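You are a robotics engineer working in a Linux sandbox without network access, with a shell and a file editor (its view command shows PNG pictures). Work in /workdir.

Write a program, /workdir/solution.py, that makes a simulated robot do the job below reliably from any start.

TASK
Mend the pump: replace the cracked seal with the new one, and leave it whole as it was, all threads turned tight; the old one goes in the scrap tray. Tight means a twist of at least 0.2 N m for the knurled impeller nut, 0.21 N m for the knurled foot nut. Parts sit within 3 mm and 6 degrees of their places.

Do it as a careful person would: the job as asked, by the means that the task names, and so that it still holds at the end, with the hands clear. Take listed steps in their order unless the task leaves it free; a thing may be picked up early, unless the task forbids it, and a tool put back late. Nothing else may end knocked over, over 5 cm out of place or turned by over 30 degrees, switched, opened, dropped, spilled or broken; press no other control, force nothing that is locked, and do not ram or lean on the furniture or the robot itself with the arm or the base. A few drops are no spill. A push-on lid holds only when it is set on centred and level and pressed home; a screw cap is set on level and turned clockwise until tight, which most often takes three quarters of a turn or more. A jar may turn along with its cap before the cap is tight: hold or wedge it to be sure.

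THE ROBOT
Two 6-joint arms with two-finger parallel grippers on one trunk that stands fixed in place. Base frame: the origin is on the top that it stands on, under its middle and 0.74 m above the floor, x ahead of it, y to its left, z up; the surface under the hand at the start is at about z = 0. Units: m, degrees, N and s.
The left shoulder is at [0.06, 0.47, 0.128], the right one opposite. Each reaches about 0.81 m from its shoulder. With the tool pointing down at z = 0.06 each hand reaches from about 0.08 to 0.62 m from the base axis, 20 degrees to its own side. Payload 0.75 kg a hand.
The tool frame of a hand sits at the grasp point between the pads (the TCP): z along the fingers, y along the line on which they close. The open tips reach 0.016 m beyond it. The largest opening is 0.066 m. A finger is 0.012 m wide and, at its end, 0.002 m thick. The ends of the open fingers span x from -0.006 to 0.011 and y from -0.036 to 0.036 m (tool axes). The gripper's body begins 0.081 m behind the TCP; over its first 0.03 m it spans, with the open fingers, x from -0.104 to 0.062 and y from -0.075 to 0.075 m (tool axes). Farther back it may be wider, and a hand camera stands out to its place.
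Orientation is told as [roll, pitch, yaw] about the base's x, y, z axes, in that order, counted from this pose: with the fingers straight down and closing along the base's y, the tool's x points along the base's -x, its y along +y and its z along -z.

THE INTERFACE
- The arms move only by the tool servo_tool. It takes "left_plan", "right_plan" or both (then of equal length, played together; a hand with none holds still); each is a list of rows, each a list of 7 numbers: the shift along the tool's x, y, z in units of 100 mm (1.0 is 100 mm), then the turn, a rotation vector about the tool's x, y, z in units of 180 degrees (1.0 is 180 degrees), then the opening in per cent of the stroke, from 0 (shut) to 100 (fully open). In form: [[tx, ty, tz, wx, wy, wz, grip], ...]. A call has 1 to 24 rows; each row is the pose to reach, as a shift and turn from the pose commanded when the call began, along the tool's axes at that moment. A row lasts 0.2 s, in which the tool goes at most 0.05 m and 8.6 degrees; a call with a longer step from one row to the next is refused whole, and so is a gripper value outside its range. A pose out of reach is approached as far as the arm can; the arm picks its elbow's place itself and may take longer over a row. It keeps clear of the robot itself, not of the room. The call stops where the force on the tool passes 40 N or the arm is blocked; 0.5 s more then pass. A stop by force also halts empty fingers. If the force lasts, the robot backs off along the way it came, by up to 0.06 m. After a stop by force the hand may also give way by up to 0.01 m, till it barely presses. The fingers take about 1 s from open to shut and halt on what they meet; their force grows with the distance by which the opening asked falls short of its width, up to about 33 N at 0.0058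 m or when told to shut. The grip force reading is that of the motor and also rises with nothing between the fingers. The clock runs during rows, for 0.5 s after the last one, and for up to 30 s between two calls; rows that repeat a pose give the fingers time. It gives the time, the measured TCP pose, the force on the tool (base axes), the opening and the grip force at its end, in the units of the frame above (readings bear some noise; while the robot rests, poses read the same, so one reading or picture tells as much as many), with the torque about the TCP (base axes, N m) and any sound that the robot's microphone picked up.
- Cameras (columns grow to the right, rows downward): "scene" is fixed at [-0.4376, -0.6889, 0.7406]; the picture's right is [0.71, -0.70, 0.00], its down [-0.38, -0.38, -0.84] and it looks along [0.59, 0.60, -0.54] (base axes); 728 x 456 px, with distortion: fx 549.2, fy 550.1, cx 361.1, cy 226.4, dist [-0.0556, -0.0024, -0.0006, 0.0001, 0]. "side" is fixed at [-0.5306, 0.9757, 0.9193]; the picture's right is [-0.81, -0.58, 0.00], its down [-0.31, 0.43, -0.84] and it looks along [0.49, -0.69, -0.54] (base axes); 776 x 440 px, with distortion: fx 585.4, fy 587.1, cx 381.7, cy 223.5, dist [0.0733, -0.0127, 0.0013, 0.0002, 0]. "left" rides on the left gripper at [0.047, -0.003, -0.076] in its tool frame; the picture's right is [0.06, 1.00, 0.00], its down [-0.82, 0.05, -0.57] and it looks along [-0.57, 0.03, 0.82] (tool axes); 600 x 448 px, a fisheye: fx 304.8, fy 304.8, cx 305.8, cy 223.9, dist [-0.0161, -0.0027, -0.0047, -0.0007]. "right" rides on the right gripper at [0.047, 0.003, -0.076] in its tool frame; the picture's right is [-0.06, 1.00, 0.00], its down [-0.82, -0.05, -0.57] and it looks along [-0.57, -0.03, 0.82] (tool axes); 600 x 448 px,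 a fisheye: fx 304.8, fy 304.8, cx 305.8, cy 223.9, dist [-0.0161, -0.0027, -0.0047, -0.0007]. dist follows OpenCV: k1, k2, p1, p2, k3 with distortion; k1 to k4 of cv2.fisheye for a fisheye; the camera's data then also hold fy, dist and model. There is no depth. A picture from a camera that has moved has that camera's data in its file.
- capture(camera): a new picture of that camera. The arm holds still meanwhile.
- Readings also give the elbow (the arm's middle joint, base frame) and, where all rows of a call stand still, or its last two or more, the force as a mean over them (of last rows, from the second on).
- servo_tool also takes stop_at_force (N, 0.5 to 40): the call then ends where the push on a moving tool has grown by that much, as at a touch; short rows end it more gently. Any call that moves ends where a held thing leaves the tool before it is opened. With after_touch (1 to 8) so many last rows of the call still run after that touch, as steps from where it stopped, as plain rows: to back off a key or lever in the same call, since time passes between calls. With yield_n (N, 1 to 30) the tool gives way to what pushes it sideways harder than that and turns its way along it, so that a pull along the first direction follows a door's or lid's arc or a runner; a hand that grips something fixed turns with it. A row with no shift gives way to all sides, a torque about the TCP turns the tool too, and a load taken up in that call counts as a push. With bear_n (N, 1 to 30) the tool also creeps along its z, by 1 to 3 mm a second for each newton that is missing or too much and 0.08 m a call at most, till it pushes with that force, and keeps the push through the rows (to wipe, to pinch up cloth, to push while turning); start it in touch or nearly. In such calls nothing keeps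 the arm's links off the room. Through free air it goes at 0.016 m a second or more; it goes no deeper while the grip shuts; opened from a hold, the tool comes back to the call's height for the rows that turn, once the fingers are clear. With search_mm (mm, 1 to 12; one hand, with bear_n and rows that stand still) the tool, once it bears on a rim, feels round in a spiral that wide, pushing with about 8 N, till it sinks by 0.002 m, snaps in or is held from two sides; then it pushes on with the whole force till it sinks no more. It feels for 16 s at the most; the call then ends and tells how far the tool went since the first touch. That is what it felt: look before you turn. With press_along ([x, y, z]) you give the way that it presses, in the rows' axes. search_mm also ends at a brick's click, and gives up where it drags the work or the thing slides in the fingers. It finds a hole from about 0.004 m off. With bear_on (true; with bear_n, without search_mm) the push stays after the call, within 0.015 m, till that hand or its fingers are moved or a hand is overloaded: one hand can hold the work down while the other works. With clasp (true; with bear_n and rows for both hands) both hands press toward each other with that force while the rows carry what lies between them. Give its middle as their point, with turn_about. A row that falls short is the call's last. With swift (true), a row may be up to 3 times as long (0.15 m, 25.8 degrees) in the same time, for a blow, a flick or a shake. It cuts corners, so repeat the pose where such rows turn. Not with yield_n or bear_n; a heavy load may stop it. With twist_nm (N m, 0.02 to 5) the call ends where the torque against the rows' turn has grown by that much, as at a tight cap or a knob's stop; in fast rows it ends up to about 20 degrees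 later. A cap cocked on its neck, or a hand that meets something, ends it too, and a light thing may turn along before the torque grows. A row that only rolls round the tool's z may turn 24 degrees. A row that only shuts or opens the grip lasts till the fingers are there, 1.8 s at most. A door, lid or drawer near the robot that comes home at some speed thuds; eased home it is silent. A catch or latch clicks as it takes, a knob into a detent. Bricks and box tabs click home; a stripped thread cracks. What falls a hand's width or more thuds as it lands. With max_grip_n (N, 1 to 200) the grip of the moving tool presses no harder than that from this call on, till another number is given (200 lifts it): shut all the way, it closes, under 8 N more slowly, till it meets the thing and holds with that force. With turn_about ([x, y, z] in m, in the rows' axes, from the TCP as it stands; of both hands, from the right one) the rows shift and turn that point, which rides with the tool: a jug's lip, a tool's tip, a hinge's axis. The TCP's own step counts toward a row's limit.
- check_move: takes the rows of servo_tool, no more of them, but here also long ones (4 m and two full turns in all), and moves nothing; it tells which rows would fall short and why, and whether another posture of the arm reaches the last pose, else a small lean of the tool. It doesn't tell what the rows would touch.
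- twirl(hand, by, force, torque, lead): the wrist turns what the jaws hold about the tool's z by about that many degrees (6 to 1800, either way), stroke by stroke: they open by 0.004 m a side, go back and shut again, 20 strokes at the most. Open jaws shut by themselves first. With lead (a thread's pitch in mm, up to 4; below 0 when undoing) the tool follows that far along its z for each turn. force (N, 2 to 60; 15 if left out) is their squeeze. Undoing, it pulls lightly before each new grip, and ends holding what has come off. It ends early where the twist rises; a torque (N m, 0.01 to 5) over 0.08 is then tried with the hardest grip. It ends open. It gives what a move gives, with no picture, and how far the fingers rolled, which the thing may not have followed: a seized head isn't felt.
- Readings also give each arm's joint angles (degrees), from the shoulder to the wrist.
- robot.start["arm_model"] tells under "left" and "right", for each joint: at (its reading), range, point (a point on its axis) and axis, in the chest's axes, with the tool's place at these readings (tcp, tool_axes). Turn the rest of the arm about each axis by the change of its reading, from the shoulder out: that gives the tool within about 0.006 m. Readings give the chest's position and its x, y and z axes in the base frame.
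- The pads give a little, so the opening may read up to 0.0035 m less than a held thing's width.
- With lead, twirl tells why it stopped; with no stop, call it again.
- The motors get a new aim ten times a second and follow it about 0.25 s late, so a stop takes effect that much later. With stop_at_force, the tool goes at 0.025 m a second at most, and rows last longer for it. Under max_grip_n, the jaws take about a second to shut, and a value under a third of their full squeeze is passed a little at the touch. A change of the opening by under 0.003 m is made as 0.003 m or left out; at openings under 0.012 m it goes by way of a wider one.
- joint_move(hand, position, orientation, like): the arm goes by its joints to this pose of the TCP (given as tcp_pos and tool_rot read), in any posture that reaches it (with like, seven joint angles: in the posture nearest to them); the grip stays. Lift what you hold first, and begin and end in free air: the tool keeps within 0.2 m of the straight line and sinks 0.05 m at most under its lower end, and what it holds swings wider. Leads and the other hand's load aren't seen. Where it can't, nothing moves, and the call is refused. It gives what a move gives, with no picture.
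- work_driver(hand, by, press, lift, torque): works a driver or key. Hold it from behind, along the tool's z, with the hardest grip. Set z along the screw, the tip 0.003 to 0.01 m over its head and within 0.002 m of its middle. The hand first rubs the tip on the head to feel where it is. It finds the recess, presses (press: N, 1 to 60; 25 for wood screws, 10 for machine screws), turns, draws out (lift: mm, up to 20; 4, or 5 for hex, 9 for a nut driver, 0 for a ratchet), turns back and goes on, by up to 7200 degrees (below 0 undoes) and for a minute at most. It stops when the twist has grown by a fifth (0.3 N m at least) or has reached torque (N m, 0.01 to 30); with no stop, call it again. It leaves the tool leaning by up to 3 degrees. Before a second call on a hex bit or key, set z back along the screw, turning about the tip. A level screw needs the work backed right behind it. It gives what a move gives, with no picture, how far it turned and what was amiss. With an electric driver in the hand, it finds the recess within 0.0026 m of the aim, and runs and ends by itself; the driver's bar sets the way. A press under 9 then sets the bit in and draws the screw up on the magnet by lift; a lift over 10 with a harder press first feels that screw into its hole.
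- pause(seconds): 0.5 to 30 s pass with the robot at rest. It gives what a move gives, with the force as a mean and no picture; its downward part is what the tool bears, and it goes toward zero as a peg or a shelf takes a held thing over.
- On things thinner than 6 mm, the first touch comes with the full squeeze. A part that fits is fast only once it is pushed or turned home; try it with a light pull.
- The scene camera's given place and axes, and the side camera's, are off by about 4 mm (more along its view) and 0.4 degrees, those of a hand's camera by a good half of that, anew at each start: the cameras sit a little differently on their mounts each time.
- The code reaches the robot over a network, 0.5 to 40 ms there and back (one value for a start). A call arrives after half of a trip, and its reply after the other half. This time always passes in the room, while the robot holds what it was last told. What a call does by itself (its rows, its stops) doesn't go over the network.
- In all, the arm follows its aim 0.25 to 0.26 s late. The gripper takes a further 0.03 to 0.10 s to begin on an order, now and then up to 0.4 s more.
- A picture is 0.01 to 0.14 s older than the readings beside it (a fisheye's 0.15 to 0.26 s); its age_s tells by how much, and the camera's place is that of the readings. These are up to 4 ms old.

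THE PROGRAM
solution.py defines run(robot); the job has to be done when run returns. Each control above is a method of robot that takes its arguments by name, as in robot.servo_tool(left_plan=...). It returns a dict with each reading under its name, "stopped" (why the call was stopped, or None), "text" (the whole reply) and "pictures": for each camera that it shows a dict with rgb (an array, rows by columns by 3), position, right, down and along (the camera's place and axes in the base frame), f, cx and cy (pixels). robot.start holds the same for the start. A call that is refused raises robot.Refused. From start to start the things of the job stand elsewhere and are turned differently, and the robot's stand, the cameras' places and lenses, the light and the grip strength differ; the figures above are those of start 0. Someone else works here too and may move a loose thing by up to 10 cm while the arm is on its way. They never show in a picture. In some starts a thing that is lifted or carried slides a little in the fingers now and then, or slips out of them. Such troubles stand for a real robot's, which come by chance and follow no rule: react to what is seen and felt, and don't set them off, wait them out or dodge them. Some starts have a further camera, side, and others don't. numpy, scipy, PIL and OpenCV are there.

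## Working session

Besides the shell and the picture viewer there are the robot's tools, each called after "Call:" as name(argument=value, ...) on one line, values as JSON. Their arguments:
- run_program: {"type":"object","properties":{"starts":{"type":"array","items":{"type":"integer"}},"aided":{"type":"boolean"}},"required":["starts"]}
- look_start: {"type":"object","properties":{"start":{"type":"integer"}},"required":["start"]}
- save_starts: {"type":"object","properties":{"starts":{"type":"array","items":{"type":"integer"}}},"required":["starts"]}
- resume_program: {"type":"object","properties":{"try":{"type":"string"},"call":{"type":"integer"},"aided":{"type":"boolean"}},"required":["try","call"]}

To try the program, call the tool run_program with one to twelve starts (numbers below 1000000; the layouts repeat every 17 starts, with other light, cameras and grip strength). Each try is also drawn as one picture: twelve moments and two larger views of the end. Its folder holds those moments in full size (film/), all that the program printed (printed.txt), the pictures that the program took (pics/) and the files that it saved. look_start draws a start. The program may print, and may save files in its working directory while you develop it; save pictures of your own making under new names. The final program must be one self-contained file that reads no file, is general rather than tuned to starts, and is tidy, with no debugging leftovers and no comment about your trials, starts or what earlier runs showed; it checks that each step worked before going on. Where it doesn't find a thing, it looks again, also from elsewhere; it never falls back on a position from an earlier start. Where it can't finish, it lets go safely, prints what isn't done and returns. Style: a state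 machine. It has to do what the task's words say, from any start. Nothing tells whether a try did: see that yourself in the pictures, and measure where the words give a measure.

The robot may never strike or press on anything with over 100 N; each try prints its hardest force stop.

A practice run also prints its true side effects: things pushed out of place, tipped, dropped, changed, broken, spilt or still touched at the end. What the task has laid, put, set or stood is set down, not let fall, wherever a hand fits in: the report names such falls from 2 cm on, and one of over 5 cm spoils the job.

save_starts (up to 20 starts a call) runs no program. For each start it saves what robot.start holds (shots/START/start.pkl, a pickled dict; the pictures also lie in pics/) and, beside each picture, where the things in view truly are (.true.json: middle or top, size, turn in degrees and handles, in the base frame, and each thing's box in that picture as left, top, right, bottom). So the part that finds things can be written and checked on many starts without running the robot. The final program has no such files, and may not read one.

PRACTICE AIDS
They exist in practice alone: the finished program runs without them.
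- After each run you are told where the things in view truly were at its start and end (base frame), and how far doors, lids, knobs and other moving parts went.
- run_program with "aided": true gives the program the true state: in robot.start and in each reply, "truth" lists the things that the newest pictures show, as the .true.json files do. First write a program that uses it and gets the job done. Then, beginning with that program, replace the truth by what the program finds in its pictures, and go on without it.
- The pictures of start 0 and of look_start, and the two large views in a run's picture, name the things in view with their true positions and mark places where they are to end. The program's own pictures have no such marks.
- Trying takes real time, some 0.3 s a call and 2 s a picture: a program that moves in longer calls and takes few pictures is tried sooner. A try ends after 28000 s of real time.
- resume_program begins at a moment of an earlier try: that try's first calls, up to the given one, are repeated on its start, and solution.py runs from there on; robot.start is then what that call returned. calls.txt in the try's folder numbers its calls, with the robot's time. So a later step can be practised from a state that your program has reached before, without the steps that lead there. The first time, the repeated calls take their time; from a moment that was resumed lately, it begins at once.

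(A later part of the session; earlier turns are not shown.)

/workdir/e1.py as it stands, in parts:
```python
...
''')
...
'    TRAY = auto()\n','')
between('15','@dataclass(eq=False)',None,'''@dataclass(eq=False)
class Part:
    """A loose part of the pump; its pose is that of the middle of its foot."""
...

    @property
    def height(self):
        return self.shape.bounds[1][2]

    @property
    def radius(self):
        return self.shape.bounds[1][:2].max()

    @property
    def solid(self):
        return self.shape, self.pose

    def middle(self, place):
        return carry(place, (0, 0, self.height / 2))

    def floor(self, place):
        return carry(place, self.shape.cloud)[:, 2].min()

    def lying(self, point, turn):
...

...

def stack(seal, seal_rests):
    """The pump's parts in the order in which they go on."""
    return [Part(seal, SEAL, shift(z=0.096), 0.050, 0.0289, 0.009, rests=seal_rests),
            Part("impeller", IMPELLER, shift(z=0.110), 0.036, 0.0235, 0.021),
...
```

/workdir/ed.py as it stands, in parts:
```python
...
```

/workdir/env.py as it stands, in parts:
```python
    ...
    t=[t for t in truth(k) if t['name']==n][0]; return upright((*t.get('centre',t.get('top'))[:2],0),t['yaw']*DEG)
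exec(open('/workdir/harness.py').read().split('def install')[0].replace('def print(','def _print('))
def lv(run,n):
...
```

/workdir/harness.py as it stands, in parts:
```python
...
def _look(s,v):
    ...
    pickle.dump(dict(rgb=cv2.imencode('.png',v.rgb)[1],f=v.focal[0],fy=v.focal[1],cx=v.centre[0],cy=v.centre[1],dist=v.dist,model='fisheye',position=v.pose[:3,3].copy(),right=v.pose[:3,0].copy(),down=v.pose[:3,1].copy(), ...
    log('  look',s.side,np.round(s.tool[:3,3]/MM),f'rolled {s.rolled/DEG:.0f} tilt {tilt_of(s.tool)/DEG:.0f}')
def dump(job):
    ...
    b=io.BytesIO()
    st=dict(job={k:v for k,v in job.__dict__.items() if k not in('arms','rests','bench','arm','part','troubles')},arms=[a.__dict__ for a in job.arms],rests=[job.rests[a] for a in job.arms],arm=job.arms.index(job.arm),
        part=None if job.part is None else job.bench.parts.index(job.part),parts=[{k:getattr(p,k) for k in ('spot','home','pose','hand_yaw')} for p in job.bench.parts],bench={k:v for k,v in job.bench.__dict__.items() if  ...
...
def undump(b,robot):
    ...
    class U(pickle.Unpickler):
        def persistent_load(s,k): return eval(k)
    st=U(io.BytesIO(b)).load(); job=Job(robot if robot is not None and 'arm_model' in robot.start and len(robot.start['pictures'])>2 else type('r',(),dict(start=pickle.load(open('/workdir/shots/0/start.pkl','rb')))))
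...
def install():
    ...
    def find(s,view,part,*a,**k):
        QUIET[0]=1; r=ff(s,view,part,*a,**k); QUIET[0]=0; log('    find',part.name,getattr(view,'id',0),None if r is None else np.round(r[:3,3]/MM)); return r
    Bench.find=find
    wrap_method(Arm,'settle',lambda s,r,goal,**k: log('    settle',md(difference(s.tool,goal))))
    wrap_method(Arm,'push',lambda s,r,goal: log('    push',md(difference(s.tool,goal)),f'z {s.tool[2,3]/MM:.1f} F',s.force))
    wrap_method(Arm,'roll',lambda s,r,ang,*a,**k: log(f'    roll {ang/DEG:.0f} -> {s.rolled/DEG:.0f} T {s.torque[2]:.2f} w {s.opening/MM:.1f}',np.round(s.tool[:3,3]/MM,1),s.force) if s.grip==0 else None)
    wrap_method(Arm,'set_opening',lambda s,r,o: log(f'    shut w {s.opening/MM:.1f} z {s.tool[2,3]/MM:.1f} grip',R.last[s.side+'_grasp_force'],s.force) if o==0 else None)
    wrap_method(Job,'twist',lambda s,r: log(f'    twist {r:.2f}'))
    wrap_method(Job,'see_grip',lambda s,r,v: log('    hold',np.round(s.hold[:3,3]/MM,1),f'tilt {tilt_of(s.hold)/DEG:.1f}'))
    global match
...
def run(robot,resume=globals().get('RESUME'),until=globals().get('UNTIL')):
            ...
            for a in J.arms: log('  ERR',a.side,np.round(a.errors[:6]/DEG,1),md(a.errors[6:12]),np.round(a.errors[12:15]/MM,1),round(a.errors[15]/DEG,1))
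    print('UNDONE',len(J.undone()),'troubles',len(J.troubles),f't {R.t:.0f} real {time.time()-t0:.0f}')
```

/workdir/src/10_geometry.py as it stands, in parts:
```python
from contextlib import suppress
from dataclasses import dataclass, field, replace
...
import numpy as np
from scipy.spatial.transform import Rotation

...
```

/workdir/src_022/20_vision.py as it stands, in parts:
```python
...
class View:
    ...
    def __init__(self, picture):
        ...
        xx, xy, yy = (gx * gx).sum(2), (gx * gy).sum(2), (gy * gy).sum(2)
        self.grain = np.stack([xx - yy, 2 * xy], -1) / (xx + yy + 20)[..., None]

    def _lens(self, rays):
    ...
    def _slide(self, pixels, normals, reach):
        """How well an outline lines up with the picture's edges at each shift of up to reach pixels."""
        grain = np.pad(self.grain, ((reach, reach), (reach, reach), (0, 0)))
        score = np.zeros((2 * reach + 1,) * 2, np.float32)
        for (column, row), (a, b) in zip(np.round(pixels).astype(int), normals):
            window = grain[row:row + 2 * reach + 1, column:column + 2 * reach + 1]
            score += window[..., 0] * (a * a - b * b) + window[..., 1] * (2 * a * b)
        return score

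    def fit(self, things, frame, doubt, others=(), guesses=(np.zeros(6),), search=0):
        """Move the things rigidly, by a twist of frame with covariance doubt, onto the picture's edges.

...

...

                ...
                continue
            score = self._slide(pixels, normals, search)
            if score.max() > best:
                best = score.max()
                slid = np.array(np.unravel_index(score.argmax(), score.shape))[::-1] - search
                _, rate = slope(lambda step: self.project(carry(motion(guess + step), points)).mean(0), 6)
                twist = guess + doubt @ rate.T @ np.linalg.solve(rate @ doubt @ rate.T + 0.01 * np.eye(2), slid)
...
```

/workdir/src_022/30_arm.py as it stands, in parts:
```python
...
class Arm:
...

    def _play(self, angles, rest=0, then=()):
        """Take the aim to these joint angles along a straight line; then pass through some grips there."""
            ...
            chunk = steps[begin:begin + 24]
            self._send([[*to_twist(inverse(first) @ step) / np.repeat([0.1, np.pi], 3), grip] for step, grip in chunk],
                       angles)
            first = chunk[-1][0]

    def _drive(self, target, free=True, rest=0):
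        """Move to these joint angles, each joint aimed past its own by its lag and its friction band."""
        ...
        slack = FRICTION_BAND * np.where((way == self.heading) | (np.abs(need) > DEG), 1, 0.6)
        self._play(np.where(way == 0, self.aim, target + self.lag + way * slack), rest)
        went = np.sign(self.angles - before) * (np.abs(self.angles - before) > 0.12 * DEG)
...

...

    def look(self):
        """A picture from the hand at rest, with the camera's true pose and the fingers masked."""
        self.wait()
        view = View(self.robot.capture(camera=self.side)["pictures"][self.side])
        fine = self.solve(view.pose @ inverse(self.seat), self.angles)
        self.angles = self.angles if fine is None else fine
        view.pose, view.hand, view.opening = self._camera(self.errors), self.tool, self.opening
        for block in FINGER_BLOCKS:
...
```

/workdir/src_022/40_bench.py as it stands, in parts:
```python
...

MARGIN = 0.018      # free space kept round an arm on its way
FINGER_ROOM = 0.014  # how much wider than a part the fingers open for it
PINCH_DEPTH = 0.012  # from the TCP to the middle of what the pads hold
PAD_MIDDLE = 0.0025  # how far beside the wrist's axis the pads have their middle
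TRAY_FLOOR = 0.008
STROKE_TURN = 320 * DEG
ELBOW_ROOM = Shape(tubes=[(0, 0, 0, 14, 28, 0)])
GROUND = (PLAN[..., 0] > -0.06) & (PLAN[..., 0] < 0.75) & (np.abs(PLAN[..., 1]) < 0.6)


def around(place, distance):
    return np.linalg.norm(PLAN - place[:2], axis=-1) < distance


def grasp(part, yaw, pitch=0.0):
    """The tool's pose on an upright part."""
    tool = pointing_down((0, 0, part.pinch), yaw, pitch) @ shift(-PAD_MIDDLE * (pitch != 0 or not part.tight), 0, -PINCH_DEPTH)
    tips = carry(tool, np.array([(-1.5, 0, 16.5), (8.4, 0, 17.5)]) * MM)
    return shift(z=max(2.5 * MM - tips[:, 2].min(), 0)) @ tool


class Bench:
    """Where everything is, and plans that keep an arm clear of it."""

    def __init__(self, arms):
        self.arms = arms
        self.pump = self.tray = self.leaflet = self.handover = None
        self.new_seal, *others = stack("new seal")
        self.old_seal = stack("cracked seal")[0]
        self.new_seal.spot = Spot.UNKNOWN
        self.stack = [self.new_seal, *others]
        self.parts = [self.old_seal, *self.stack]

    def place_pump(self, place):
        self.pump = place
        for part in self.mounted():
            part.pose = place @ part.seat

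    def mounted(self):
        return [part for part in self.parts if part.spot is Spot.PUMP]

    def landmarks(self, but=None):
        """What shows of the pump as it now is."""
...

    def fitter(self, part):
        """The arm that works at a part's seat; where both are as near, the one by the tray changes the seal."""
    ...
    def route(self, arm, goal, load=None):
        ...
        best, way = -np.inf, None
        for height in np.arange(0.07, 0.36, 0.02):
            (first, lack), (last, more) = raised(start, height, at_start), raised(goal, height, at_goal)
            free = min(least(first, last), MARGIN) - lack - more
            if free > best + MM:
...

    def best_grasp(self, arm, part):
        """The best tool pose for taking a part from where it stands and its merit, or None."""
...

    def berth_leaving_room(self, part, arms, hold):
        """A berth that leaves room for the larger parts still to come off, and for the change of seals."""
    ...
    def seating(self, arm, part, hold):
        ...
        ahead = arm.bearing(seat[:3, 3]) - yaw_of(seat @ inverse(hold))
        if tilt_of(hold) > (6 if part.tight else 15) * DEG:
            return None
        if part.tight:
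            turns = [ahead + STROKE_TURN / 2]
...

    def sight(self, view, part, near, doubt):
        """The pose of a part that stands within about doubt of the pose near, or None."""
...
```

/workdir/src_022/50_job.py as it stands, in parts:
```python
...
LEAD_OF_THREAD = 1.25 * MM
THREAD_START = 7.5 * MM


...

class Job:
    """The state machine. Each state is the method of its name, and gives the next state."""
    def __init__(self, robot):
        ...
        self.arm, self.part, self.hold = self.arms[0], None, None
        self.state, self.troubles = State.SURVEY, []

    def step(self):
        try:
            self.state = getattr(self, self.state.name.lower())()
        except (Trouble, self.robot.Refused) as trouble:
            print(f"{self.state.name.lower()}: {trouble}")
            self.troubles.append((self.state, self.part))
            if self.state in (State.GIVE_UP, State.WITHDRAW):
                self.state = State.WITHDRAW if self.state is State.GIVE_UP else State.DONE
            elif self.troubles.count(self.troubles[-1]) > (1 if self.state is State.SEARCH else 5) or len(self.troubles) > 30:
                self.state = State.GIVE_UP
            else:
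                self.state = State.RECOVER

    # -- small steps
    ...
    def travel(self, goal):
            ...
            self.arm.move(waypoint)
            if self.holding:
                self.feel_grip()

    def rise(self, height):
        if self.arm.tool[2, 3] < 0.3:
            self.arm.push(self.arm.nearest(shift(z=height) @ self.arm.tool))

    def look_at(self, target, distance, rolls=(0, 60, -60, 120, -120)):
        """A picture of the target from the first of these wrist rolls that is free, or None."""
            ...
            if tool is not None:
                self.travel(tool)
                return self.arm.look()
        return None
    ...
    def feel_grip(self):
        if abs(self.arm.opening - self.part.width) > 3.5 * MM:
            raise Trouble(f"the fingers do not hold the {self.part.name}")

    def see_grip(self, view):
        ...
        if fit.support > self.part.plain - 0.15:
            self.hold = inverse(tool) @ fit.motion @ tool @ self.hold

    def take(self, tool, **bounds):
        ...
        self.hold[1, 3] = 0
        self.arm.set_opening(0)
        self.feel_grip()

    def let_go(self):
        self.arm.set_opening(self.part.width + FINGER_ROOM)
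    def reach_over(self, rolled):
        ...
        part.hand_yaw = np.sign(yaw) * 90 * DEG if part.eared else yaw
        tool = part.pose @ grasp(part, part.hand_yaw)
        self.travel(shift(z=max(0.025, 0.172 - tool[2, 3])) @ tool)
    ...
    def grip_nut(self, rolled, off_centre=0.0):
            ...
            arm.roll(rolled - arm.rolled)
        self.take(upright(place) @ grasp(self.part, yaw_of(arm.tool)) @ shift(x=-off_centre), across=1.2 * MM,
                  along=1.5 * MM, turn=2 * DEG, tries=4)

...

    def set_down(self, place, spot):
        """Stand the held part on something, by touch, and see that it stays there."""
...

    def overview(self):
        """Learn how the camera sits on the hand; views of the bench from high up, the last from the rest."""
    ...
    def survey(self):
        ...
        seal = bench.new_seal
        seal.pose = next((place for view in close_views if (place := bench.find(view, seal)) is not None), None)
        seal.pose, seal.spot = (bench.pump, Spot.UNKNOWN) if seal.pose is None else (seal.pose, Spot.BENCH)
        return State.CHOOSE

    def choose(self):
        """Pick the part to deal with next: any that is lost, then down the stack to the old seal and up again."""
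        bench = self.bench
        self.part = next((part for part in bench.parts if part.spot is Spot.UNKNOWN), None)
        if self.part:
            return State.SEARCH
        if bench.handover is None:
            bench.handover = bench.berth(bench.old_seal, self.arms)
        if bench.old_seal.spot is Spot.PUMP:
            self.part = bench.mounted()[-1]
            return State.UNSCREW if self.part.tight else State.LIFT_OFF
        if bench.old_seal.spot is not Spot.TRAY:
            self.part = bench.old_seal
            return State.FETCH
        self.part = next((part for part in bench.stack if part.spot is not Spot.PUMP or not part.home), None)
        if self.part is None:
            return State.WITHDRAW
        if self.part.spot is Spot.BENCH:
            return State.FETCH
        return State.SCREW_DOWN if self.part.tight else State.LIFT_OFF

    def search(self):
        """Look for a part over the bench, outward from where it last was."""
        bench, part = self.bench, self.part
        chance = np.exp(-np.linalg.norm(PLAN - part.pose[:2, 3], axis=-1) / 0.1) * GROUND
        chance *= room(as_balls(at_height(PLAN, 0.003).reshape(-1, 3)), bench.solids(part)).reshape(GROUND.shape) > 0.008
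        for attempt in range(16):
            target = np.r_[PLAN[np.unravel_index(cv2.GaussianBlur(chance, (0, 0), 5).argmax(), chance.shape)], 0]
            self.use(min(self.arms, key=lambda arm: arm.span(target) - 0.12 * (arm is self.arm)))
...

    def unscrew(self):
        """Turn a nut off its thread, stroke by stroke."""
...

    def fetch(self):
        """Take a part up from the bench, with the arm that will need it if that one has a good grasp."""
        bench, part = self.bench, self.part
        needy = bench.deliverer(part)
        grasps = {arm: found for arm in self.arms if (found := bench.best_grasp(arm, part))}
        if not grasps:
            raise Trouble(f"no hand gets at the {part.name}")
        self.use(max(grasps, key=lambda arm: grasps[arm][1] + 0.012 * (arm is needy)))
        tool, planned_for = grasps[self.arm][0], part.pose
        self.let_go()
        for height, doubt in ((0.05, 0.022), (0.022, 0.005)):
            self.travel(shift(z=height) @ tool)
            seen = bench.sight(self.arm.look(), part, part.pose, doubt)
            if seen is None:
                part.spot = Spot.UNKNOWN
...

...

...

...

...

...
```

```bash
cd /workdir && cat > e2.py <<'E'
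from ed import *
sub('20','''    def fit(self, things, frame''','''    def agreement(self, thing, others, reach):
        """How well a (shape, pose) thing lines up with the edges when slid by up to reach; and that level shift."""
        points, pixels, normals = self.outline([thing], others)
        if len(points) < 20:
            return 0.0, np.eye(4)
        middle = points.mean(0)
        search = int(reach * self.focal[0] / np.linalg.norm(middle - self.pose[:3, 3])) + 1
        score, slid = self._slide(pixels, normals, search)
        return score / (len(points) + 20), shift(*self.on_level(self.project(middle) + slid, middle[2]) - middle)

    def fit(self, things, frame''',
'''"""How well an outline lines up with the picture's edges at each shift of up to reach pixels."""
        grain = np.pad(self.grain, ((reach, reach), (reach, reach), (0, 0)))
        score = np.zeros((2 * reach + 1,) * 2, np.float32)
        for (column, row), (a, b) in zip(np.round(pixels).astype(int), normals):
            window = grain[row:row + 2 * reach + 1, column:column + 2 * reach + 1]
            score += window[..., 0] * (a * a - b * b) + window[..., 1] * (2 * a * b)
        return score
''','''"""The best score of an outline against the picture's edges, shifted by up to reach pixels; and that shift."""
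        reach = min(reach, BORDER)
        score = np.zeros((2 * reach + 1,) * 2, np.float32)
        bearings = np.float32(np.c_[normals[:, 0] ** 2 - normals[:, 1] ** 2, 2 * normals.prod(1)])
        for (column, row), (a, b) in zip(np.round(pixels).astype(int) + BORDER - reach, bearings):
            window = self.grain[:, row:row + 2 * reach + 1, column:column + 2 * reach + 1]
            score += window[0] * a + window[1] * b
        return score.max(), np.array(np.unravel_index(score.argmax(), score.shape))[::-1] - reach
''',
'''            score = self._slide(pixels, normals, search)
            if score.max() > best:
                best = score.max()
                slid = np.array(np.unravel_index(score.argmax(), score.shape))[::-1] - search
''','''            score, slid = self._slide(pixels, normals, search)
            if score > best:
                best = score
''',
'''        self.grain = np.stack([xx - yy, 2 * xy], -1) / (xx + yy + 20)[..., None]
''','''        grain = np.stack([xx - yy, 2 * xy]) / (xx + yy + 20)
        self.grain, self.busy = np.pad(grain, ((0, 0), (BORDER, BORDER), (BORDER, BORDER))), np.hypot(*grain)
''',
'''@dataclass
class Fit:''','''BORDER = 120  # the farthest, in pixels, that an outline is slid over a picture


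@dataclass
class Fit:''')
sub('30','''    def _play(self, angles, rest=0, then=()):''','''    def _play(self, angles, rest=0, then=(), **options):''',
'''            self._send([[*to_twist(inverse(first) @ step) / np.repeat([0.1, np.pi], 3), grip] for step, grip in chunk],
                       angles)''','''            self._send([[*to_twist(inverse(first) @ step) / np.repeat([0.1, np.pi], 3), grip] for step, grip in chunk],
                       angles, **options)''',
'def _drive(self, target, free=True, rest=0):','def _drive(self, target, free=True, **options):',
'target + self.lag + way * slack), rest)','target + self.lag + way * slack), **options)')
between('40','MARGIN = 0.018','class Bench','''MARGIN = 0.018       # free space kept round an arm on its way
FINGER_ROOM = 0.014  # how much wider than a part the fingers open for it
PINCH_DEPTH = 0.012  # from the TCP to the middle of what the pads hold
PAD_MIDDLE = 0.0025  # how far beside the wrist's axis the pads have their middle
FINGER_TIPS = np.array([(-1.5, 0, 16.5), (8.4, 0, 17.5)]) * MM
LEAN_LIMITS = np.array([-45, 36]) * DEG  # beyond these the palm comes too near the bench
TRAY_FLOOR = 0.008
STROKE_TURN = 320 * DEG
THREAD_START = 7.5 * MM
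ELBOW_ROOM = Shape(tubes=[(0, 0, 0, 14, 28, 0)])
GROUND = (PLAN[..., 0] > -0.06) & (PLAN[..., 0] < 0.75) & (np.abs(PLAN[..., 1]) < 0.6)


def around(place, distance):
    return np.linalg.norm(PLAN - place[:2], axis=-1) < distance


def grasp(part, place, yaw, pitch=0.0):
    """The tool's pose on a part that lies at this place; yaw and pitch are counted on the part."""
    aside = PAD_MIDDLE * (pitch != 0 or not part.tight)
    tool = place @ pointing_down((0, 0, part.pinch), yaw, pitch) @ shift(-aside, 0, -PINCH_DEPTH)
    return shift(z=max(part.floor(place) + 2.5 * MM - carry(tool, FINGER_TIPS)[:, 2].min(), 0)) @ tool


def stance(part, hold):
    """How a held part is stood down by a hand that heads along x: on its foot, else on its side or its head."""
    tool = inverse(hold)
    pitch = pitch_of(tool)
    for rest, slack in np.array([(0, part.topple), (90, 15), (180, 180)]) * DEG:
        tilt = np.clip(pitch - np.sign(pitch) * rest, *LEAN_LIMITS) - pitch
        if abs(abs(tilt) - rest) < slack:
            break
    return part.lying(np.zeros(3), rotation((0, tilt, 0)) @ rotation((0, 0, -yaw_of(tool))))


def end_face(view, part, place):
    """Which end of the part faces the camera, and which end it looks like: 1 the top, -1 the foot, 0 unclear."""
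    eye = carry(inverse(place), view.pose[:3, 3]) - (0, 0, part.height / 2)
    end = np.sign(eye[2]) * (abs(eye[2]) > 0.35 * np.linalg.norm(eye))
    circle = np.array([(np.cos(angle), np.sin(angle), 0) for angle in np.arange(16) * np.pi / 8])
    centre = (0, 0, part.height * (end > 0))
    if part.shape is SEAL:
        colour = view.colour_at(carry(place, centre + 0.0105 * circle))
        beside = view.colour_at(part.middle(place) + 0.03 * circle)
        top = colour.min() > 0.75 * colour.max() and colour.sum() > 0.9 * beside.sum()
    else:
        disc = np.vstack([centre + radius * MM * circle for radius in (3, 4, 5)])
        top = view.sample(view.busy, view.project(carry(place, disc))).mean() < 0.45
    return end, abs(end) * (1 if top else -1)


''')
sub('40','''        self.new_seal, *others = stack("new seal")
        self.old_seal = stack("cracked seal")[0]
''','''        self.new_seal, *others = stack()
        self.old_seal = replace(stack()[0], name="cracked seal", rests=(0, 90))
''',
'''    def landmarks(self''','''    @property
    def scrapped(self):
        seal = self.old_seal
        return seal.spot is Spot.BENCH and np.all(np.abs(carry(inverse(self.tray), seal.middle(seal.pose)))
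                                                  < (0.085, 0.058, 0.035))

    @property
    def due(self):
        """The part that is to go on the pump next, if any."""
        left = [part for part in self.stack if part.spot is not Spot.PUMP or not part.home]
        return left[0] if left and self.scrapped else None

    def astray(self, part):
        """Whether a loose part lies on its side, on its head or on top of something."""
        return (part.spot is Spot.BENCH and not (part is self.old_seal and self.scrapped)
                and (tilt_of(part.pose) > 30 * DEG or part.floor(part.pose) > 0.016))

    def landmarks(self''',
'''    def fitter(self, part):''','''    def hiders(self, but):
        return self.solids(but) + [part.solid for part in self.parts if part.spot is Spot.HAND]

    def fitter(self, part):''',
'np.arange(0.07, 0.36, 0.02)','np.arange(0.09, 0.36, 0.02)',
'free = min(least(first, last), MARGIN) - lack - more','free = min(least(first, last), MARGIN - lack, MARGIN - more)',
'''        if tilt_of(hold) > (6 if part.tight else 15) * DEG:
            return None
''','''        if np.pi - tilt_of(hold) > (6 if part.tight else 15) * DEG or abs(arm.opening - part.width) > 3.5 * MM:
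            return None
        if part.tight and np.hypot(*hold[:2, 3]) > 3 * MM:
            return None
''')
between('40','    def best_grasp','    def berth_leaving_room','''    def best_grasp(self, arm, part, place):
        """The best tool pose for taking a part that lies at this place, and its merit; or None."""
        yaws, pitches = np.transpose([*product((90, -90) if part.eared else range(0, 360, 10), range(-180, 180, 10))]) * DEG
        tools = np.array([grasp(part, place, yaw, pitch) for yaw, pitch in zip(yaws, pitches)])
        above, cant = shift(z=0.05) @ tools, np.abs(tools[:, 2, 1])
        rolled = np.abs(wrap(arm.bearing(place[:3, 3]) - np.array([*map(yaw_of, tools)])))
        merit = -0.018 * np.abs(pitches) - 0.002 * (pitches != 0) - 0.001 * rolled - 0.03 * cant
        if part.hand_yaw is not None:
            merit -= 0.003 * np.minimum(np.abs(wrap(yaws - part.hand_yaw)), 1)
        for tool in (tool for by, tool in part.tried if by is arm):
            merit -= 0.004 + 0.012 * np.exp(-((tools - tool) ** 2).sum((1, 2)) / 0.5)
        chosen = np.flatnonzero((tools[:, 2, 2] < -0.6) & (cant < 0.45) & (rolled < 165 * DEG)
                                & arm.reaches(tools) & arm.reaches(above))
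        if not len(chosen):
            return None
        opening = part.width + FINGER_ROOM
        free = np.minimum(*[self.clearance(arm, at[chosen], opening, but=part) for at in (tools, above)])
        merit = merit[chosen] + np.minimum(free, 0.006) + np.minimum(free, 0.014)
        rim = carry(inverse(self.pump) @ place, part.shape.cloud)
        for index in np.argsort(-merit):
            tool = tools[chosen[index]]
            eye = (inverse(self.pump) @ shift(z=0.03) @ tool @ arm.seat)[:3, 3]
            if free[index] > MM and BODY.hides(eye, rim).mean() < 0.3 and arm.angles_for(tool) is not None:
                return tool, merit[index]
        return None

    def _placings(self, arm, part, hold, cell, least):
        """The poses, at one place, in which this arm can set a part down with that much free space round it."""
        turns = np.array([0, 30, -30, 60, -60, 90, -90, 120, -120, 150, -150]) * DEG
        places = np.array([upright(cell, arm.bearing(cell) + turn) for turn in turns]) @ stance(part, hold)
        tools = places @ inverse(hold)
        free = np.minimum(*[self.clearance(arm, shift(z=height) @ tools, part.width + FINGER_ROOM, but=part)
                            for height in (0.015, 0.1)])
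        return (place for place in places[arm.reaches(shift(z=0.06) @ tools) & (free > least)]
                if arm.angles_for(place @ inverse(hold)) is not None)

    def _can_right(self, arm, part, place):
        """Whether the arm can take a part from here so as to turn it a quarter nearer to its foot."""
        found = self.best_grasp(arm, part, place)
        return found and tilt_of(part.at_rest(stance(part, inverse(found[0]) @ place))) < tilt_of(place) - 60 * DEG

    def berth(self, part, arms, hold=None, taken=(), margins=(0.03, 0.014)):
        """A pose on the bench, near the pump, at which the first arm can set a part down and all can take it up."""
        level = inverse(grasp(part, np.eye(4), 90 * DEG))
        hold = level if hold is None else hold
        on_foot = tilt_of(part.at_rest(stance(part, hold))) < DEG
        arms, every = (arms, 2) if on_foot else (arms[:1], 6)
        cells = at_height(PLAN[::every, ::every].reshape(-1, 2), 0.0)
        spans = np.array([arm.span(cells) for arm in arms])
        cost = (np.linalg.norm(cells - self.pump[:3, 3], axis=1) + 3 * np.maximum(spans.max(0) - 0.48, 0)
                + 2 * np.maximum(0.12 - cells[:, 0], 0) + 1.5 * np.maximum(0.26 - spans.min(0), 0))
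        for _, tool in part.tried:
            cost += np.linalg.norm(cells[:, :2] - tool[:2, 3], axis=1) < part.radius + 0.03
        solids = [*self.solids(part), *taken]
        gaps = room(as_balls(cells + (0, 0, 0.003), part.shape.bounds[1][0]), solids, 0.05)
        usable = ((cells[:, 0] > part.radius - 0.055 + 0.12 * (not on_foot)) & (np.abs(cells[:, 1]) < 0.55 - part.radius)
                  & (spans.min(0) > 0.17) & (spans.max(0) < 0.56))
        for_fingers = 0.012 * (part.radius < 0.03)
        choices = sorted((cost[index] - 7 * least, least, index) for least in margins
                         for index in np.flatnonzero(usable & (gaps > least + for_fingers)))
        for _, least, index in choices:
            if all(next(self._placings(arm, part, level, cells[index], least), None) is not None for arm in arms[1:]):
                for place in self._placings(arms[0], part, hold, cells[index], least):
                    if (room(as_balls(carry(place, part.shape.cloud)), solids).min() > least
                            and (on_foot or self._can_right(arms[0], part, part.at_rest(place)))):
                        return place
        raise Trouble(f"there is no room on the bench for the {part.name}")

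''')
between('40','    def sight(self',None,'''    def _fit_near(self, view, part, near, doubt, askew=0.5):
        """Fit a part that lies within about doubt of the pose near, and may tilt by askew degrees."""
        frame = shift(*part.middle(near))
        scale = view.focal[0] / np.linalg.norm(frame[:3, 3] - view.pose[:3, 3])
        headed = part.eared or np.sin(tilt_of(near)) > 0.5
        turns = np.arange(-4, 5) * min(doubt / 0.12, 20 * DEG) if headed else [0]
        return view.fit([(part.shape, near)], frame, spread([doubt / MM / 2] * 2 + [3], [askew, askew, 20 * headed]),
                        self.hiders(part), [np.r_[np.zeros(5), turn] for turn in turns], int(doubt * scale) + 2)

    def sight(self, view, part, near, doubt, askew=0.5):
        """The pose of a part that lies within about doubt of the pose near, or None."""
        fit = self._fit_near(view, part, near, doubt, askew)
        if fit.support < part.plain or fit.count < 0.3 * len(part.shape.points) or abs(fit.twist[2]) > 0.009:
            return None
        place = fit.motion @ near
        if abs(tilt_of(part.at_rest(place)) - tilt_of(place)) < 8 * DEG:
            place = part.at_rest(place)
        end, look = end_face(view, part, place)
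        if part is self.old_seal and look > 0:
            return None
        return part.flipped(place) if 180 in part.rests and end != look else place

    def gone(self, view, part):
        """Whether a view shows well the place where a part was left, and the part is not there."""
        if np.linalg.norm(part.pose[:3, 3] - view.pose[:3, 3]) > 0.24:
            return False
        fit = self._fit_near(view, part, part.pose, 0.01)
        return fit.count > 0.4 * len(part.shape.points) and fit.support < 0.6 * part.plain

    def perches(self, part):
        """Points on the bench, on top of what stands on it and on the part's own pin, where the part may lie."""
        cells = PLAN[::5, ::5][GROUND[::5, ::5]]
        columns = np.stack([at_height(cells, height) for height in np.arange(MM, 0.16, 2 * MM)], 1)
        free = room(as_balls(columns.reshape(-1, 3)), self.solids(part), MM).reshape(columns.shape[:2]) > 0
        tops = free & ~np.pad(free, ((0, 0), (1, 0)))[:, :-1]
        return np.vstack([columns[tops] - (0, 0, MM), carry(self.pump @ part.seat, (0, 0, part.tight and THREAD_START))])

    def shown(self, view, part, perches):
        middles = perches + (0, 0, part.height / 2)
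        return view.shows(middles, self.hiders(part)) & (np.linalg.norm(middles - view.pose[:3, 3], axis=1) < 0.3)

    def find(self, view, part, perches, rests):
        """The pose of a part that lies near one of these points at one of these tilts, or None."""
        busy = view.sample(cv2.GaussianBlur(view.busy, (0, 0), 12), view.project(perches + (0, 0, part.height / 2)))
        hiders, guesses = self.hiders(part), []
        for perch, rest in product(perches[(busy > 0.03) & self.shown(view, part, perches)], rests):
            turns = range(-84, 90, 12) if part.eared else range(0, 360, 18) if rest % 180 else [0]
            places = [part.lying(perch, rotation((0, 0, yaw_of(part.pose) + turn * DEG)) @ rotation((0, rest * DEG, 0)))
                      for turn in turns]
            (score, motion), place = max(((view.agreement((part.shape, place), hiders, 0.015), place) for place in places),
                                         key=lambda trial: trial[0][0])
            guesses.append((score, motion @ place))
        for _, guess in sorted(guesses, key=lambda guess: -guess[0])[:12]:
            place = self.sight(view, part, guess, 0.006, askew=7)
            if place is None or sum(np.linalg.norm(place[:3, 3] - mirage) < 0.025 for mirage in part.mirages) > 1:
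                continue
            inside = 0.25 * part.middle(place) + 0.75 * carry(place, part.shape.cloud)
            if np.mean(room(as_balls(inside), self.solids(part)) < -0.5 * MM) < 0.15:
                return place
        return None
''')
sub('15','def stack(seal, seal_rests):','def stack():','Part(seal, SEAL, shift(z=0.096), 0.050, 0.0289, 0.009, rests=seal_rests)','Part("new seal", SEAL, shift(z=0.096), 0.050, 0.0289, 0.009, rests=(0, 90, 180))')

sub('50','THREAD_START = 7.5 * MM\n','''LOOK_HEIGHT = 0.048  # a hand stops this far over the bench, above the tallest part, to look
GUARD = 28           # the push at which a descent into the parts' level is stopped
''',
'''        self.state, self.troubles = State.SURVEY, []

    def step(self):
        try:
            self.state = getattr(self, self.state.name.lower())()
        except (Trouble, self.robot.Refused) as trouble:
            print(f"{self.state.name.lower()}: {trouble}")
            self.troubles.append((self.state, self.part))
            if self.state in (State.GIVE_UP, State.WITHDRAW):
                self.state = State.WITHDRAW if self.state is State.GIVE_UP else State.DONE
            elif self.troubles.count(self.troubles[-1]) > (1 if self.state is State.SEARCH else 5) or len(self.troubles) > 30:
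                self.state = State.GIVE_UP
            else:
                self.state = State.RECOVER
''','''        self.state, self.visits = State.SURVEY, Counter()

    def step(self):
        state = self.state
        self.visits[state, self.part] += 1
        try:
            if self.visits[state, self.part] > PATIENCE.get(state, 12):
                self.state = State.GIVE_UP
            else:
                self.state = getattr(self, state.name.lower())()
        except (Trouble, self.robot.Refused) as trouble:
            print(f"{state.name.lower()}: {trouble}")
            self.state = {State.GIVE_UP: State.WITHDRAW, State.WITHDRAW: State.DONE}.get(state, State.RECOVER)
''',
'''class Job:''','''PATIENCE = {State.SURVEY: 4, State.UNSCREW: 5, State.SEARCH: 8, State.FETCH: 20, State.CHOOSE: 99, State.DELIVER: 99}


class Job:''',
'''    def look_at(self''','''    def look(self):
        view = self.arm.look()
        if self.holding:
            self.part.pose = self.arm.tool @ self.hold
        return view

    def look_at(self''',
'''                self.travel(tool)
                return self.arm.look()''','''                self.travel(tool)
                return self.look()''',
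'''        if abs(self.arm.opening - self.part.width) > 3.5 * MM:
            raise Trouble(f"the fingers do not hold the {self.part.name}")
''','''        if self.arm.opening < self.part.width / 3:
            raise Trouble(f"the {self.part.name} has left the fingers")
''',
'''        self.arm.set_opening(0)
        self.feel_grip()
''','''        self.arm.set_opening(0)
        if abs(self.arm.opening - self.part.width) > 3.5 * MM:
            raise Trouble(f"the fingers do not close on the {self.part.name}")
''',
'''            self.hold = inverse(tool) @ fit.motion @ tool @ self.hold
''','''            self.part.pose = fit.motion @ tool @ self.hold
            self.hold = inverse(tool) @ self.part.pose
''',
'tool = part.pose @ grasp(part, part.hand_yaw)','tool = grasp(part, part.pose, part.hand_yaw)',
'''        self.take(upright(place) @ grasp(self.part, yaw_of(arm.tool)) @ shift(x=-off_centre), across=1.2 * MM,
                  along=1.5 * MM, turn=2 * DEG, tries=4)''','''        self.take(grasp(self.part, upright(place), yaw_of(arm.tool)) @ shift(x=-off_centre), across=1.2 * MM,
                  along=1.5 * MM, turn=2 * DEG, tries=4)''',
'''        seal.pose = next((place for view in close_views if (place := bench.find(view, seal)) is not None), None)
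        seal.pose, seal.spot = (bench.pump, Spot.UNKNOWN) if seal.pose is None else (seal.pose, Spot.BENCH)
        return State.CHOOSE
''','''        seal.pose, perches = bench.pump, bench.perches(seal)
        for view in close_views:
            place = bench.find(view, seal, perches[perches[:, 2] < 0.01], [0])
            if place is not None and tilt_of(place) < DEG:
                seal.pose, seal.spot = place, Spot.BENCH
                break
        return State.CHOOSE
''')
between('50','    def set_down','    def overview','''    def locate(self, part, looks):
        """Look for a lost part, outward from where it last was; whether it is found."""
        bench = self.bench
        perches = bench.perches(part)
        chance = np.exp(-np.linalg.norm(perches[:, :2] - part.pose[:2, 3], axis=1) / 0.1)
        nearness = np.exp(-cdist(perches, perches, "sqeuclidean") / 0.04 ** 2)
        for attempt in range(looks):
            best = np.argmax(nearness @ chance / np.sqrt(nearness.sum(1)))
            chance *= 1 - 0.5 * nearness[best]
            view = None
            with suppress(Trouble):
                if not self.holding:
                    self.use(min(self.arms, key=lambda arm: arm.span(perches[best]) - 0.12 * (arm is self.arm)))
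                    self.arm.set_opening(STROKE)
                view = self.look_at(perches[best], 0.15, np.roll([0, 90, -90, 150, -45, 45], -attempt))
            if view is None:
                continue
            place = bench.find(view, part, perches, part.rests)
            if place is not None:
                on_pin = np.abs(carry(inverse(bench.pump @ part.seat), place[:3, 3])) < (0.004, 0.004, 0.012)
                part.spot = Spot.PUMP if on_pin.all() and tilt_of(place) < 10 * DEG else Spot.BENCH
                part.pose, part.home, part.hand_yaw = place, False, None
                return True
            chance[bench.shown(view, part, perches)] *= 0.15
        return False

    def watch(self, view):
        """See that the parts that were laid down near the hand are still there."""
        for part in self.bench.parts:
            if part.spot is Spot.BENCH and part is not self.part and self.bench.gone(view, part):
                part.spot = Spot.UNKNOWN
                self.locate(part, 5)
                raise Trouble(f"the {part.name} is not where it was")

    def set_down(self, place):
        """Stand the held part on something, by touch, and see that it stays there."""
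        arm, part = self.arm, self.part
        part.tried.append((arm, place @ inverse(self.hold)))
        self.travel(shift(z=LOOK_HEIGHT) @ place @ inverse(self.hold))
        view = self.look()
        self.see_grip(view)
        self.watch(view)
        tool = place @ inverse(self.hold)
        arm.move(shift(z=0.009) @ tool, stop_at_force=GUARD)
        arm.settle(shift(z=0.007) @ tool, across=2 * MM, along=3 * MM, tries=2)
        if not arm.lower(shift(z=-0.016) @ tool) or arm.tool[2, 3] > tool[2, 3] + 0.009:
            raise Trouble(f"the {part.name} does not come to rest where it should")
        self.let_go()
        part.pose, part.spot, part.tried = part.at_rest(arm.tool @ self.hold), Spot.BENCH, []
        self.rise(0.045)
        seen = self.bench.sight(self.look(), part, part.pose, 0.012)
        if seen is None:
            part.spot = Spot.UNKNOWN
        else:
            part.pose, part.hand_yaw = seen, yaw_of(inverse(seen) @ arm.tool)

''')
between('50','    def choose','    def unscrew','''    def choose(self):
        """Pick the part to deal with next: any that is lost or astray, then down the stack and up again."""
        bench = self.bench
        for self.part in bench.parts:
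            if self.part.spot is Spot.UNKNOWN:
                return State.SEARCH
        if bench.handover is None:
            bench.handover = bench.berth(bench.old_seal, self.arms)
        for self.part in bench.parts:
            if bench.astray(self.part):
                return State.FETCH
        if bench.old_seal.spot is Spot.PUMP:
            self.part = bench.mounted()[-1]
            return State.UNSCREW if self.part.tight else State.LIFT_OFF
        self.part = bench.due if bench.scrapped else bench.old_seal
        if self.part is None:
            return State.WITHDRAW
        if self.part.spot is Spot.BENCH:
            return State.FETCH
        return State.SCREW_DOWN if self.part.tight else State.LIFT_OFF

    def search(self):
        if self.locate(self.part, 30):
            return State.CHOOSE
        print(f"search: the {self.part.name} is nowhere to be seen")
        return State.GIVE_UP

''')
between('50','    def fetch','    def screw_down','''    def fetch(self):
        """Take a part up from the bench, with the arm that will need it if that one has a good grasp."""
        bench, part = self.bench, self.part
        needy = bench.deliverer(part)
        grasps = {arm: found for arm in self.arms if (found := bench.best_grasp(arm, part, part.pose))}
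        if not grasps:
            part.spot = Spot.UNKNOWN
            part.mirages.append(part.pose[:3, 3])
            raise Trouble(f"no hand gets at the {part.name}")
        self.use(max(grasps, key=lambda arm: grasps[arm][1] + 0.012 * (arm is needy)))
        tool, planned_for = grasps[self.arm][0], part.pose
        part.tried.append((self.arm, tool))
        self.let_go()
        self.travel(shift(z=LOOK_HEIGHT) @ tool)
        for doubt, height in ((0.022, 0.022), (0.005, 0.003)):
            view = self.look()
            seen = bench.sight(view, part, part.pose, doubt)
            if seen is None:
                part.spot = Spot.UNKNOWN
                part.mirages.append(part.pose[:3, 3])
                raise Trouble(f"the {part.name} is not where it was")
            tool, part.pose = seen @ inverse(part.pose) @ tool, seen
            change = difference(seen, planned_for)
            if np.linalg.norm(change[:2]) > 0.01 or np.linalg.norm(change[3:]) > 20 * DEG:
                part.tried.pop()
                return State.FETCH
            self.watch(view)
            self.arm.move(shift(z=height) @ tool, stop_at_force=GUARD)
        self.take(tool)
        part.spot, part.tried, part.mirages = Spot.HAND, [], []
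        self.rise(0.025)
        self.feel_grip()
        return State.DELIVER

    def deliver(self):
        """Decide where the held part goes; one that this hand cannot bring there is put down for a fresh grasp."""
        bench, part = self.bench, self.part
        if part is bench.old_seal:
            return State.PARK if bench.tray_berth(self.arm, self.hold) is None else State.SCRAP
        if part is not bench.due or bench.seating(self.arm, part, self.hold) is None:
            return State.PARK
        return State.FIT

    def park(self):
        bench, part = self.bench, self.part
        needy = bench.deliverer(part)
        self.set_down(bench.berth_leaving_room(part, [self.arm] + [needy] * (needy is not self.arm), self.hold))
        return State.CHOOSE

    def scrap(self):
        self.refind_tray()
        place = self.bench.tray_berth(self.arm, self.hold)
        if place is None:
            return State.PARK
        self.set_down(place)
        self.refind_tray()
        return State.CHOOSE

    def fit(self):
        """Line the held part up over its pin by sight, and lower it by touch."""
        arm, part = self.arm, self.part
        seat = self.bench.seating(arm, part, self.hold)

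        def above(height):
            return shift(z=height) @ seat @ inverse(self.hold)

        self.travel(above(part.entry + 0.016))
        for gap in (0.008, 0.003):
            view = self.look()
            self.see_grip(view)
            if self.bench.seating(arm, part, self.hold) is None:
                raise Trouble(f"the {part.name} has slid in the fingers")
            self.take_bearings(view)
            arm.settle(above(part.entry + gap), across=0.3 * MM if gap < 0.005 else MM, along=1.8 * MM)
        if part.tight:
            arm.lower(above(0.0))
        else:
            if arm.lower(above(part.entry - 0.008)) or arm.lower(above(0.008), step=7 * MM):
                raise Trouble(f"the {part.name} misses its pin")
            arm.lower(above(-0.01))
        place = arm.tool @ self.hold
        if place[2, 3] - seat[2, 3] > (THREAD_START if part.tight else 0) + 0.0035:
            raise Trouble(f"the {part.name} does not go down")
        part.pose, part.spot = seat, Spot.PUMP
        if part.tight:
            part.pose = shift(z=THREAD_START) @ seat
            return State.SCREW_DOWN
        return State.CHECK

''')
sub('50','''        if self.holding and abs(arm.opening - part.width) < 3.5 * MM:
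''','''        if self.holding and arm.opening > part.width / 3:
''',
'''        if self.holding:
            part.pose, part.spot = upright((*arm.tool[:2, 3], 0)), Spot.UNKNOWN
        if part is not None and arm.grip == 0:
            self.let_go()
''','''        if part is not None and arm.grip == 0:
            if arm.opening < part.width - 3.5 * MM:
                part.pose, part.spot = arm.tool @ self.hold, Spot.UNKNOWN
            self.let_go()
''','(bench.old_seal.spot is not Spot.TRAY)','(not bench.scrapped)')
sub('10','from contextlib import suppress','from collections import Counter\nfrom contextlib import suppress','from scipy.spatial.transform','from scipy.spatial.distance import cdist\nfrom scipy.spatial.transform')
E
python3 e2.py && python3 - <<'E'
s=open('/workdir/harness.py').read()
s=s.replace("tilt {tilt_of(s.tool)/DEG:.0f}","tilt {180-tilt_of(s.tool)/DEG:.0f}").replace("tilt {tilt_of(s.hold)/DEG:.1f}","tilt {180-tilt_of(s.hold)/DEG:.1f}").replace("'part','troubles')","'part','troubles','visits')")
s=s.replace("def persistent_load(s,k): return eval(k)","def persistent_load(s,k): return eval(k.replace('Spot.TRAY','Spot.BENCH'))")
s=s.replace("'troubles',len(J.troubles),","'troubles',sum(v for (k,_),v in J.visits.items() if k is State.RECOVER),")
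s=s.replace("None if r is None else np.round(r[:3,3]/MM)); return r","None if r is None else (np.round(part.middle(r)/MM),round(tilt_of(r)/DEG))); return r")
s=s.replace("    Bench.find=find\n","""    Bench.find=find
    gg=Bench.gone
    def gone(s,*a):
        QUIET[0]=1; r=gg(s,*a); QUIET[0]=0; return r
    Bench.gone=gone
""")
open('/workdir/harness.py','w').write(s)
s=open('/workdir/t2.py').read()
s=s.replace("tool=part.pose@grasp(part,yaw","tool=grasp(part,part.pose,yaw").replace("B.best_grasp(arm,B.new_seal)","B.best_grasp(arm,B.new_seal,B.new_seal.pose)").replace("tilt {tilt_of(g[0])/DEG:.0f}","tilt {180-tilt_of(g[0])/DEG:.0f}").replace("shift(z=.02)@place","shift(z=.048)@place")
open('/workdir/t2.py','w').write(s)
E
cat > d1.py <<'E'
exec(open('env.py').read())
J=state('022_start51',648); B=J.bench; arm=J.arm; part=J.part
g=shift(z=.05)@B.best_grasp(arm,part,part.pose)[0]
print([np.round(w[:3,3],3) for w in B.route(arm,g)])
E
python3 d1.py; (python3 t2.py "range(9)" > /tmp/a.txt &  python3 t2.py "range(9,17)" > /tmp/b.txt; wait; cat /tmp/a.txt /tmp/b.txt)
```

```text
[array([0.332, 0.009, 0.17 ]), array([0.332, 0.009, 0.075])]
0 l0.23 l0.21 l0.23 l0.21 l0.21 l0.21 l0.21 l0.21 l0.21 | l tilt 0 yaw -26 free 13 | r tilt 0 yaw -26 free 13 16.2
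1 r0.21 l0.21 l0.23 r0.21 l0.21 l0.21 l0.19 l0.21 direct r0.21 | l tilt 20 yaw -85 free 8 | r tilt 0 yaw -165 free 20 5.0
2 r0.21 l0.21 l0.23 r0.21 l0.21 l0.21 l0.19 l0.21 l0.19 | l tilt 0 yaw -87 free 12 | r tilt 0 yaw -157 free 10 5.4
3 r0.21 l0.21 l0.23 r0.21 l0.21 l0.21 l0.19 l0.21 direct r0.21 | l tilt 20 yaw -83 free 12 | r tilt 0 yaw 127 free 15 4.9
4 r0.21 l0.21 l0.23 r0.21 l0.21 l0.21 l0.21 l0.21 l0.19 | l tilt 30 yaw -86 free 29 | r tilt 0 yaw 84 free 33 5.3
5 l0.23 l0.21 l0.23 l0.21 l0.21 l0.21 l0.21 l0.21 direct l0.21 | l tilt 20 yaw -63 free 13 | r tilt 20 yaw -63 free 13 5.0
6 l0.21 l0.21 l0.23 l0.21 l0.21 l0.21 l0.19 l0.21 direct l0.21 | l tilt 30 yaw -106 free 15 | r tilt 0 yaw 104 free 34 3.6
7 l0.23 l0.21 l0.23 l0.21 l0.21 l0.21 l0.19 l0.21 l0.19 | l tilt 0 yaw -94 free 9 | r tilt 0 yaw -94 free 9 4.0
8 l0.21 l0.21 l0.23 l0.21 l0.21 l0.21 l0.23 l0.21 l0.19 | l tilt 0 yaw -12 free 4 | r tilt 0 yaw -12 free 4 4.6
9 r0.21 l0.21 l0.23 r0.21 l0.21 l0.21 l0.19 l0.21 direct r0.21 | l tilt 20 yaw -88 free 8 | r - 4.4
10 l0.23 l0.21 l0.23 l0.21 l0.21 l0.21 l0.21 l0.21 l0.19 | l tilt 0 yaw -69 free 11 | r tilt 0 yaw -69 free 11 5.0
11 r0.21 l0.21 l0.23 r0.21 l0.21 l0.21 l0.19 l0.21 l0.19 | l tilt 10 yaw -89 free 18 | r tilt 0 yaw 91 free 18 5.6
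12 r0.21 l0.21 l0.23 r0.21 l0.21 l0.21 l0.19 l0.21 direct r0.21 | l tilt 40 yaw -113 free 17 | r tilt 0 yaw 107 free 40 4.9
13 l0.23 l0.21 l0.23 l0.21 l0.21 l0.21 l0.21 l0.21 l0.19 | l - | r tilt 30 yaw -69 free 5 5.0
14 l0.21 l0.23 l0.23 l0.21 l0.21 l0.21 l0.19 l0.21 l0.19 | l tilt 20 yaw 162 free 15 | r - 5.5
15 l0.23 l0.21 l0.23 l0.21 l0.21 l0.21 l0.21 l0.21 direct l0.21 | l tilt 30 yaw -103 free 9 | r tilt 0 yaw 97 free 25 5.3
16 r0.21 l0.21 l0.23 r0.21 l0.21 l0.21 l0.19 l0.21 l0.19 | l tilt 20 yaw -32 free 9 | r tilt 0 yaw 178 free 15 4.8
```

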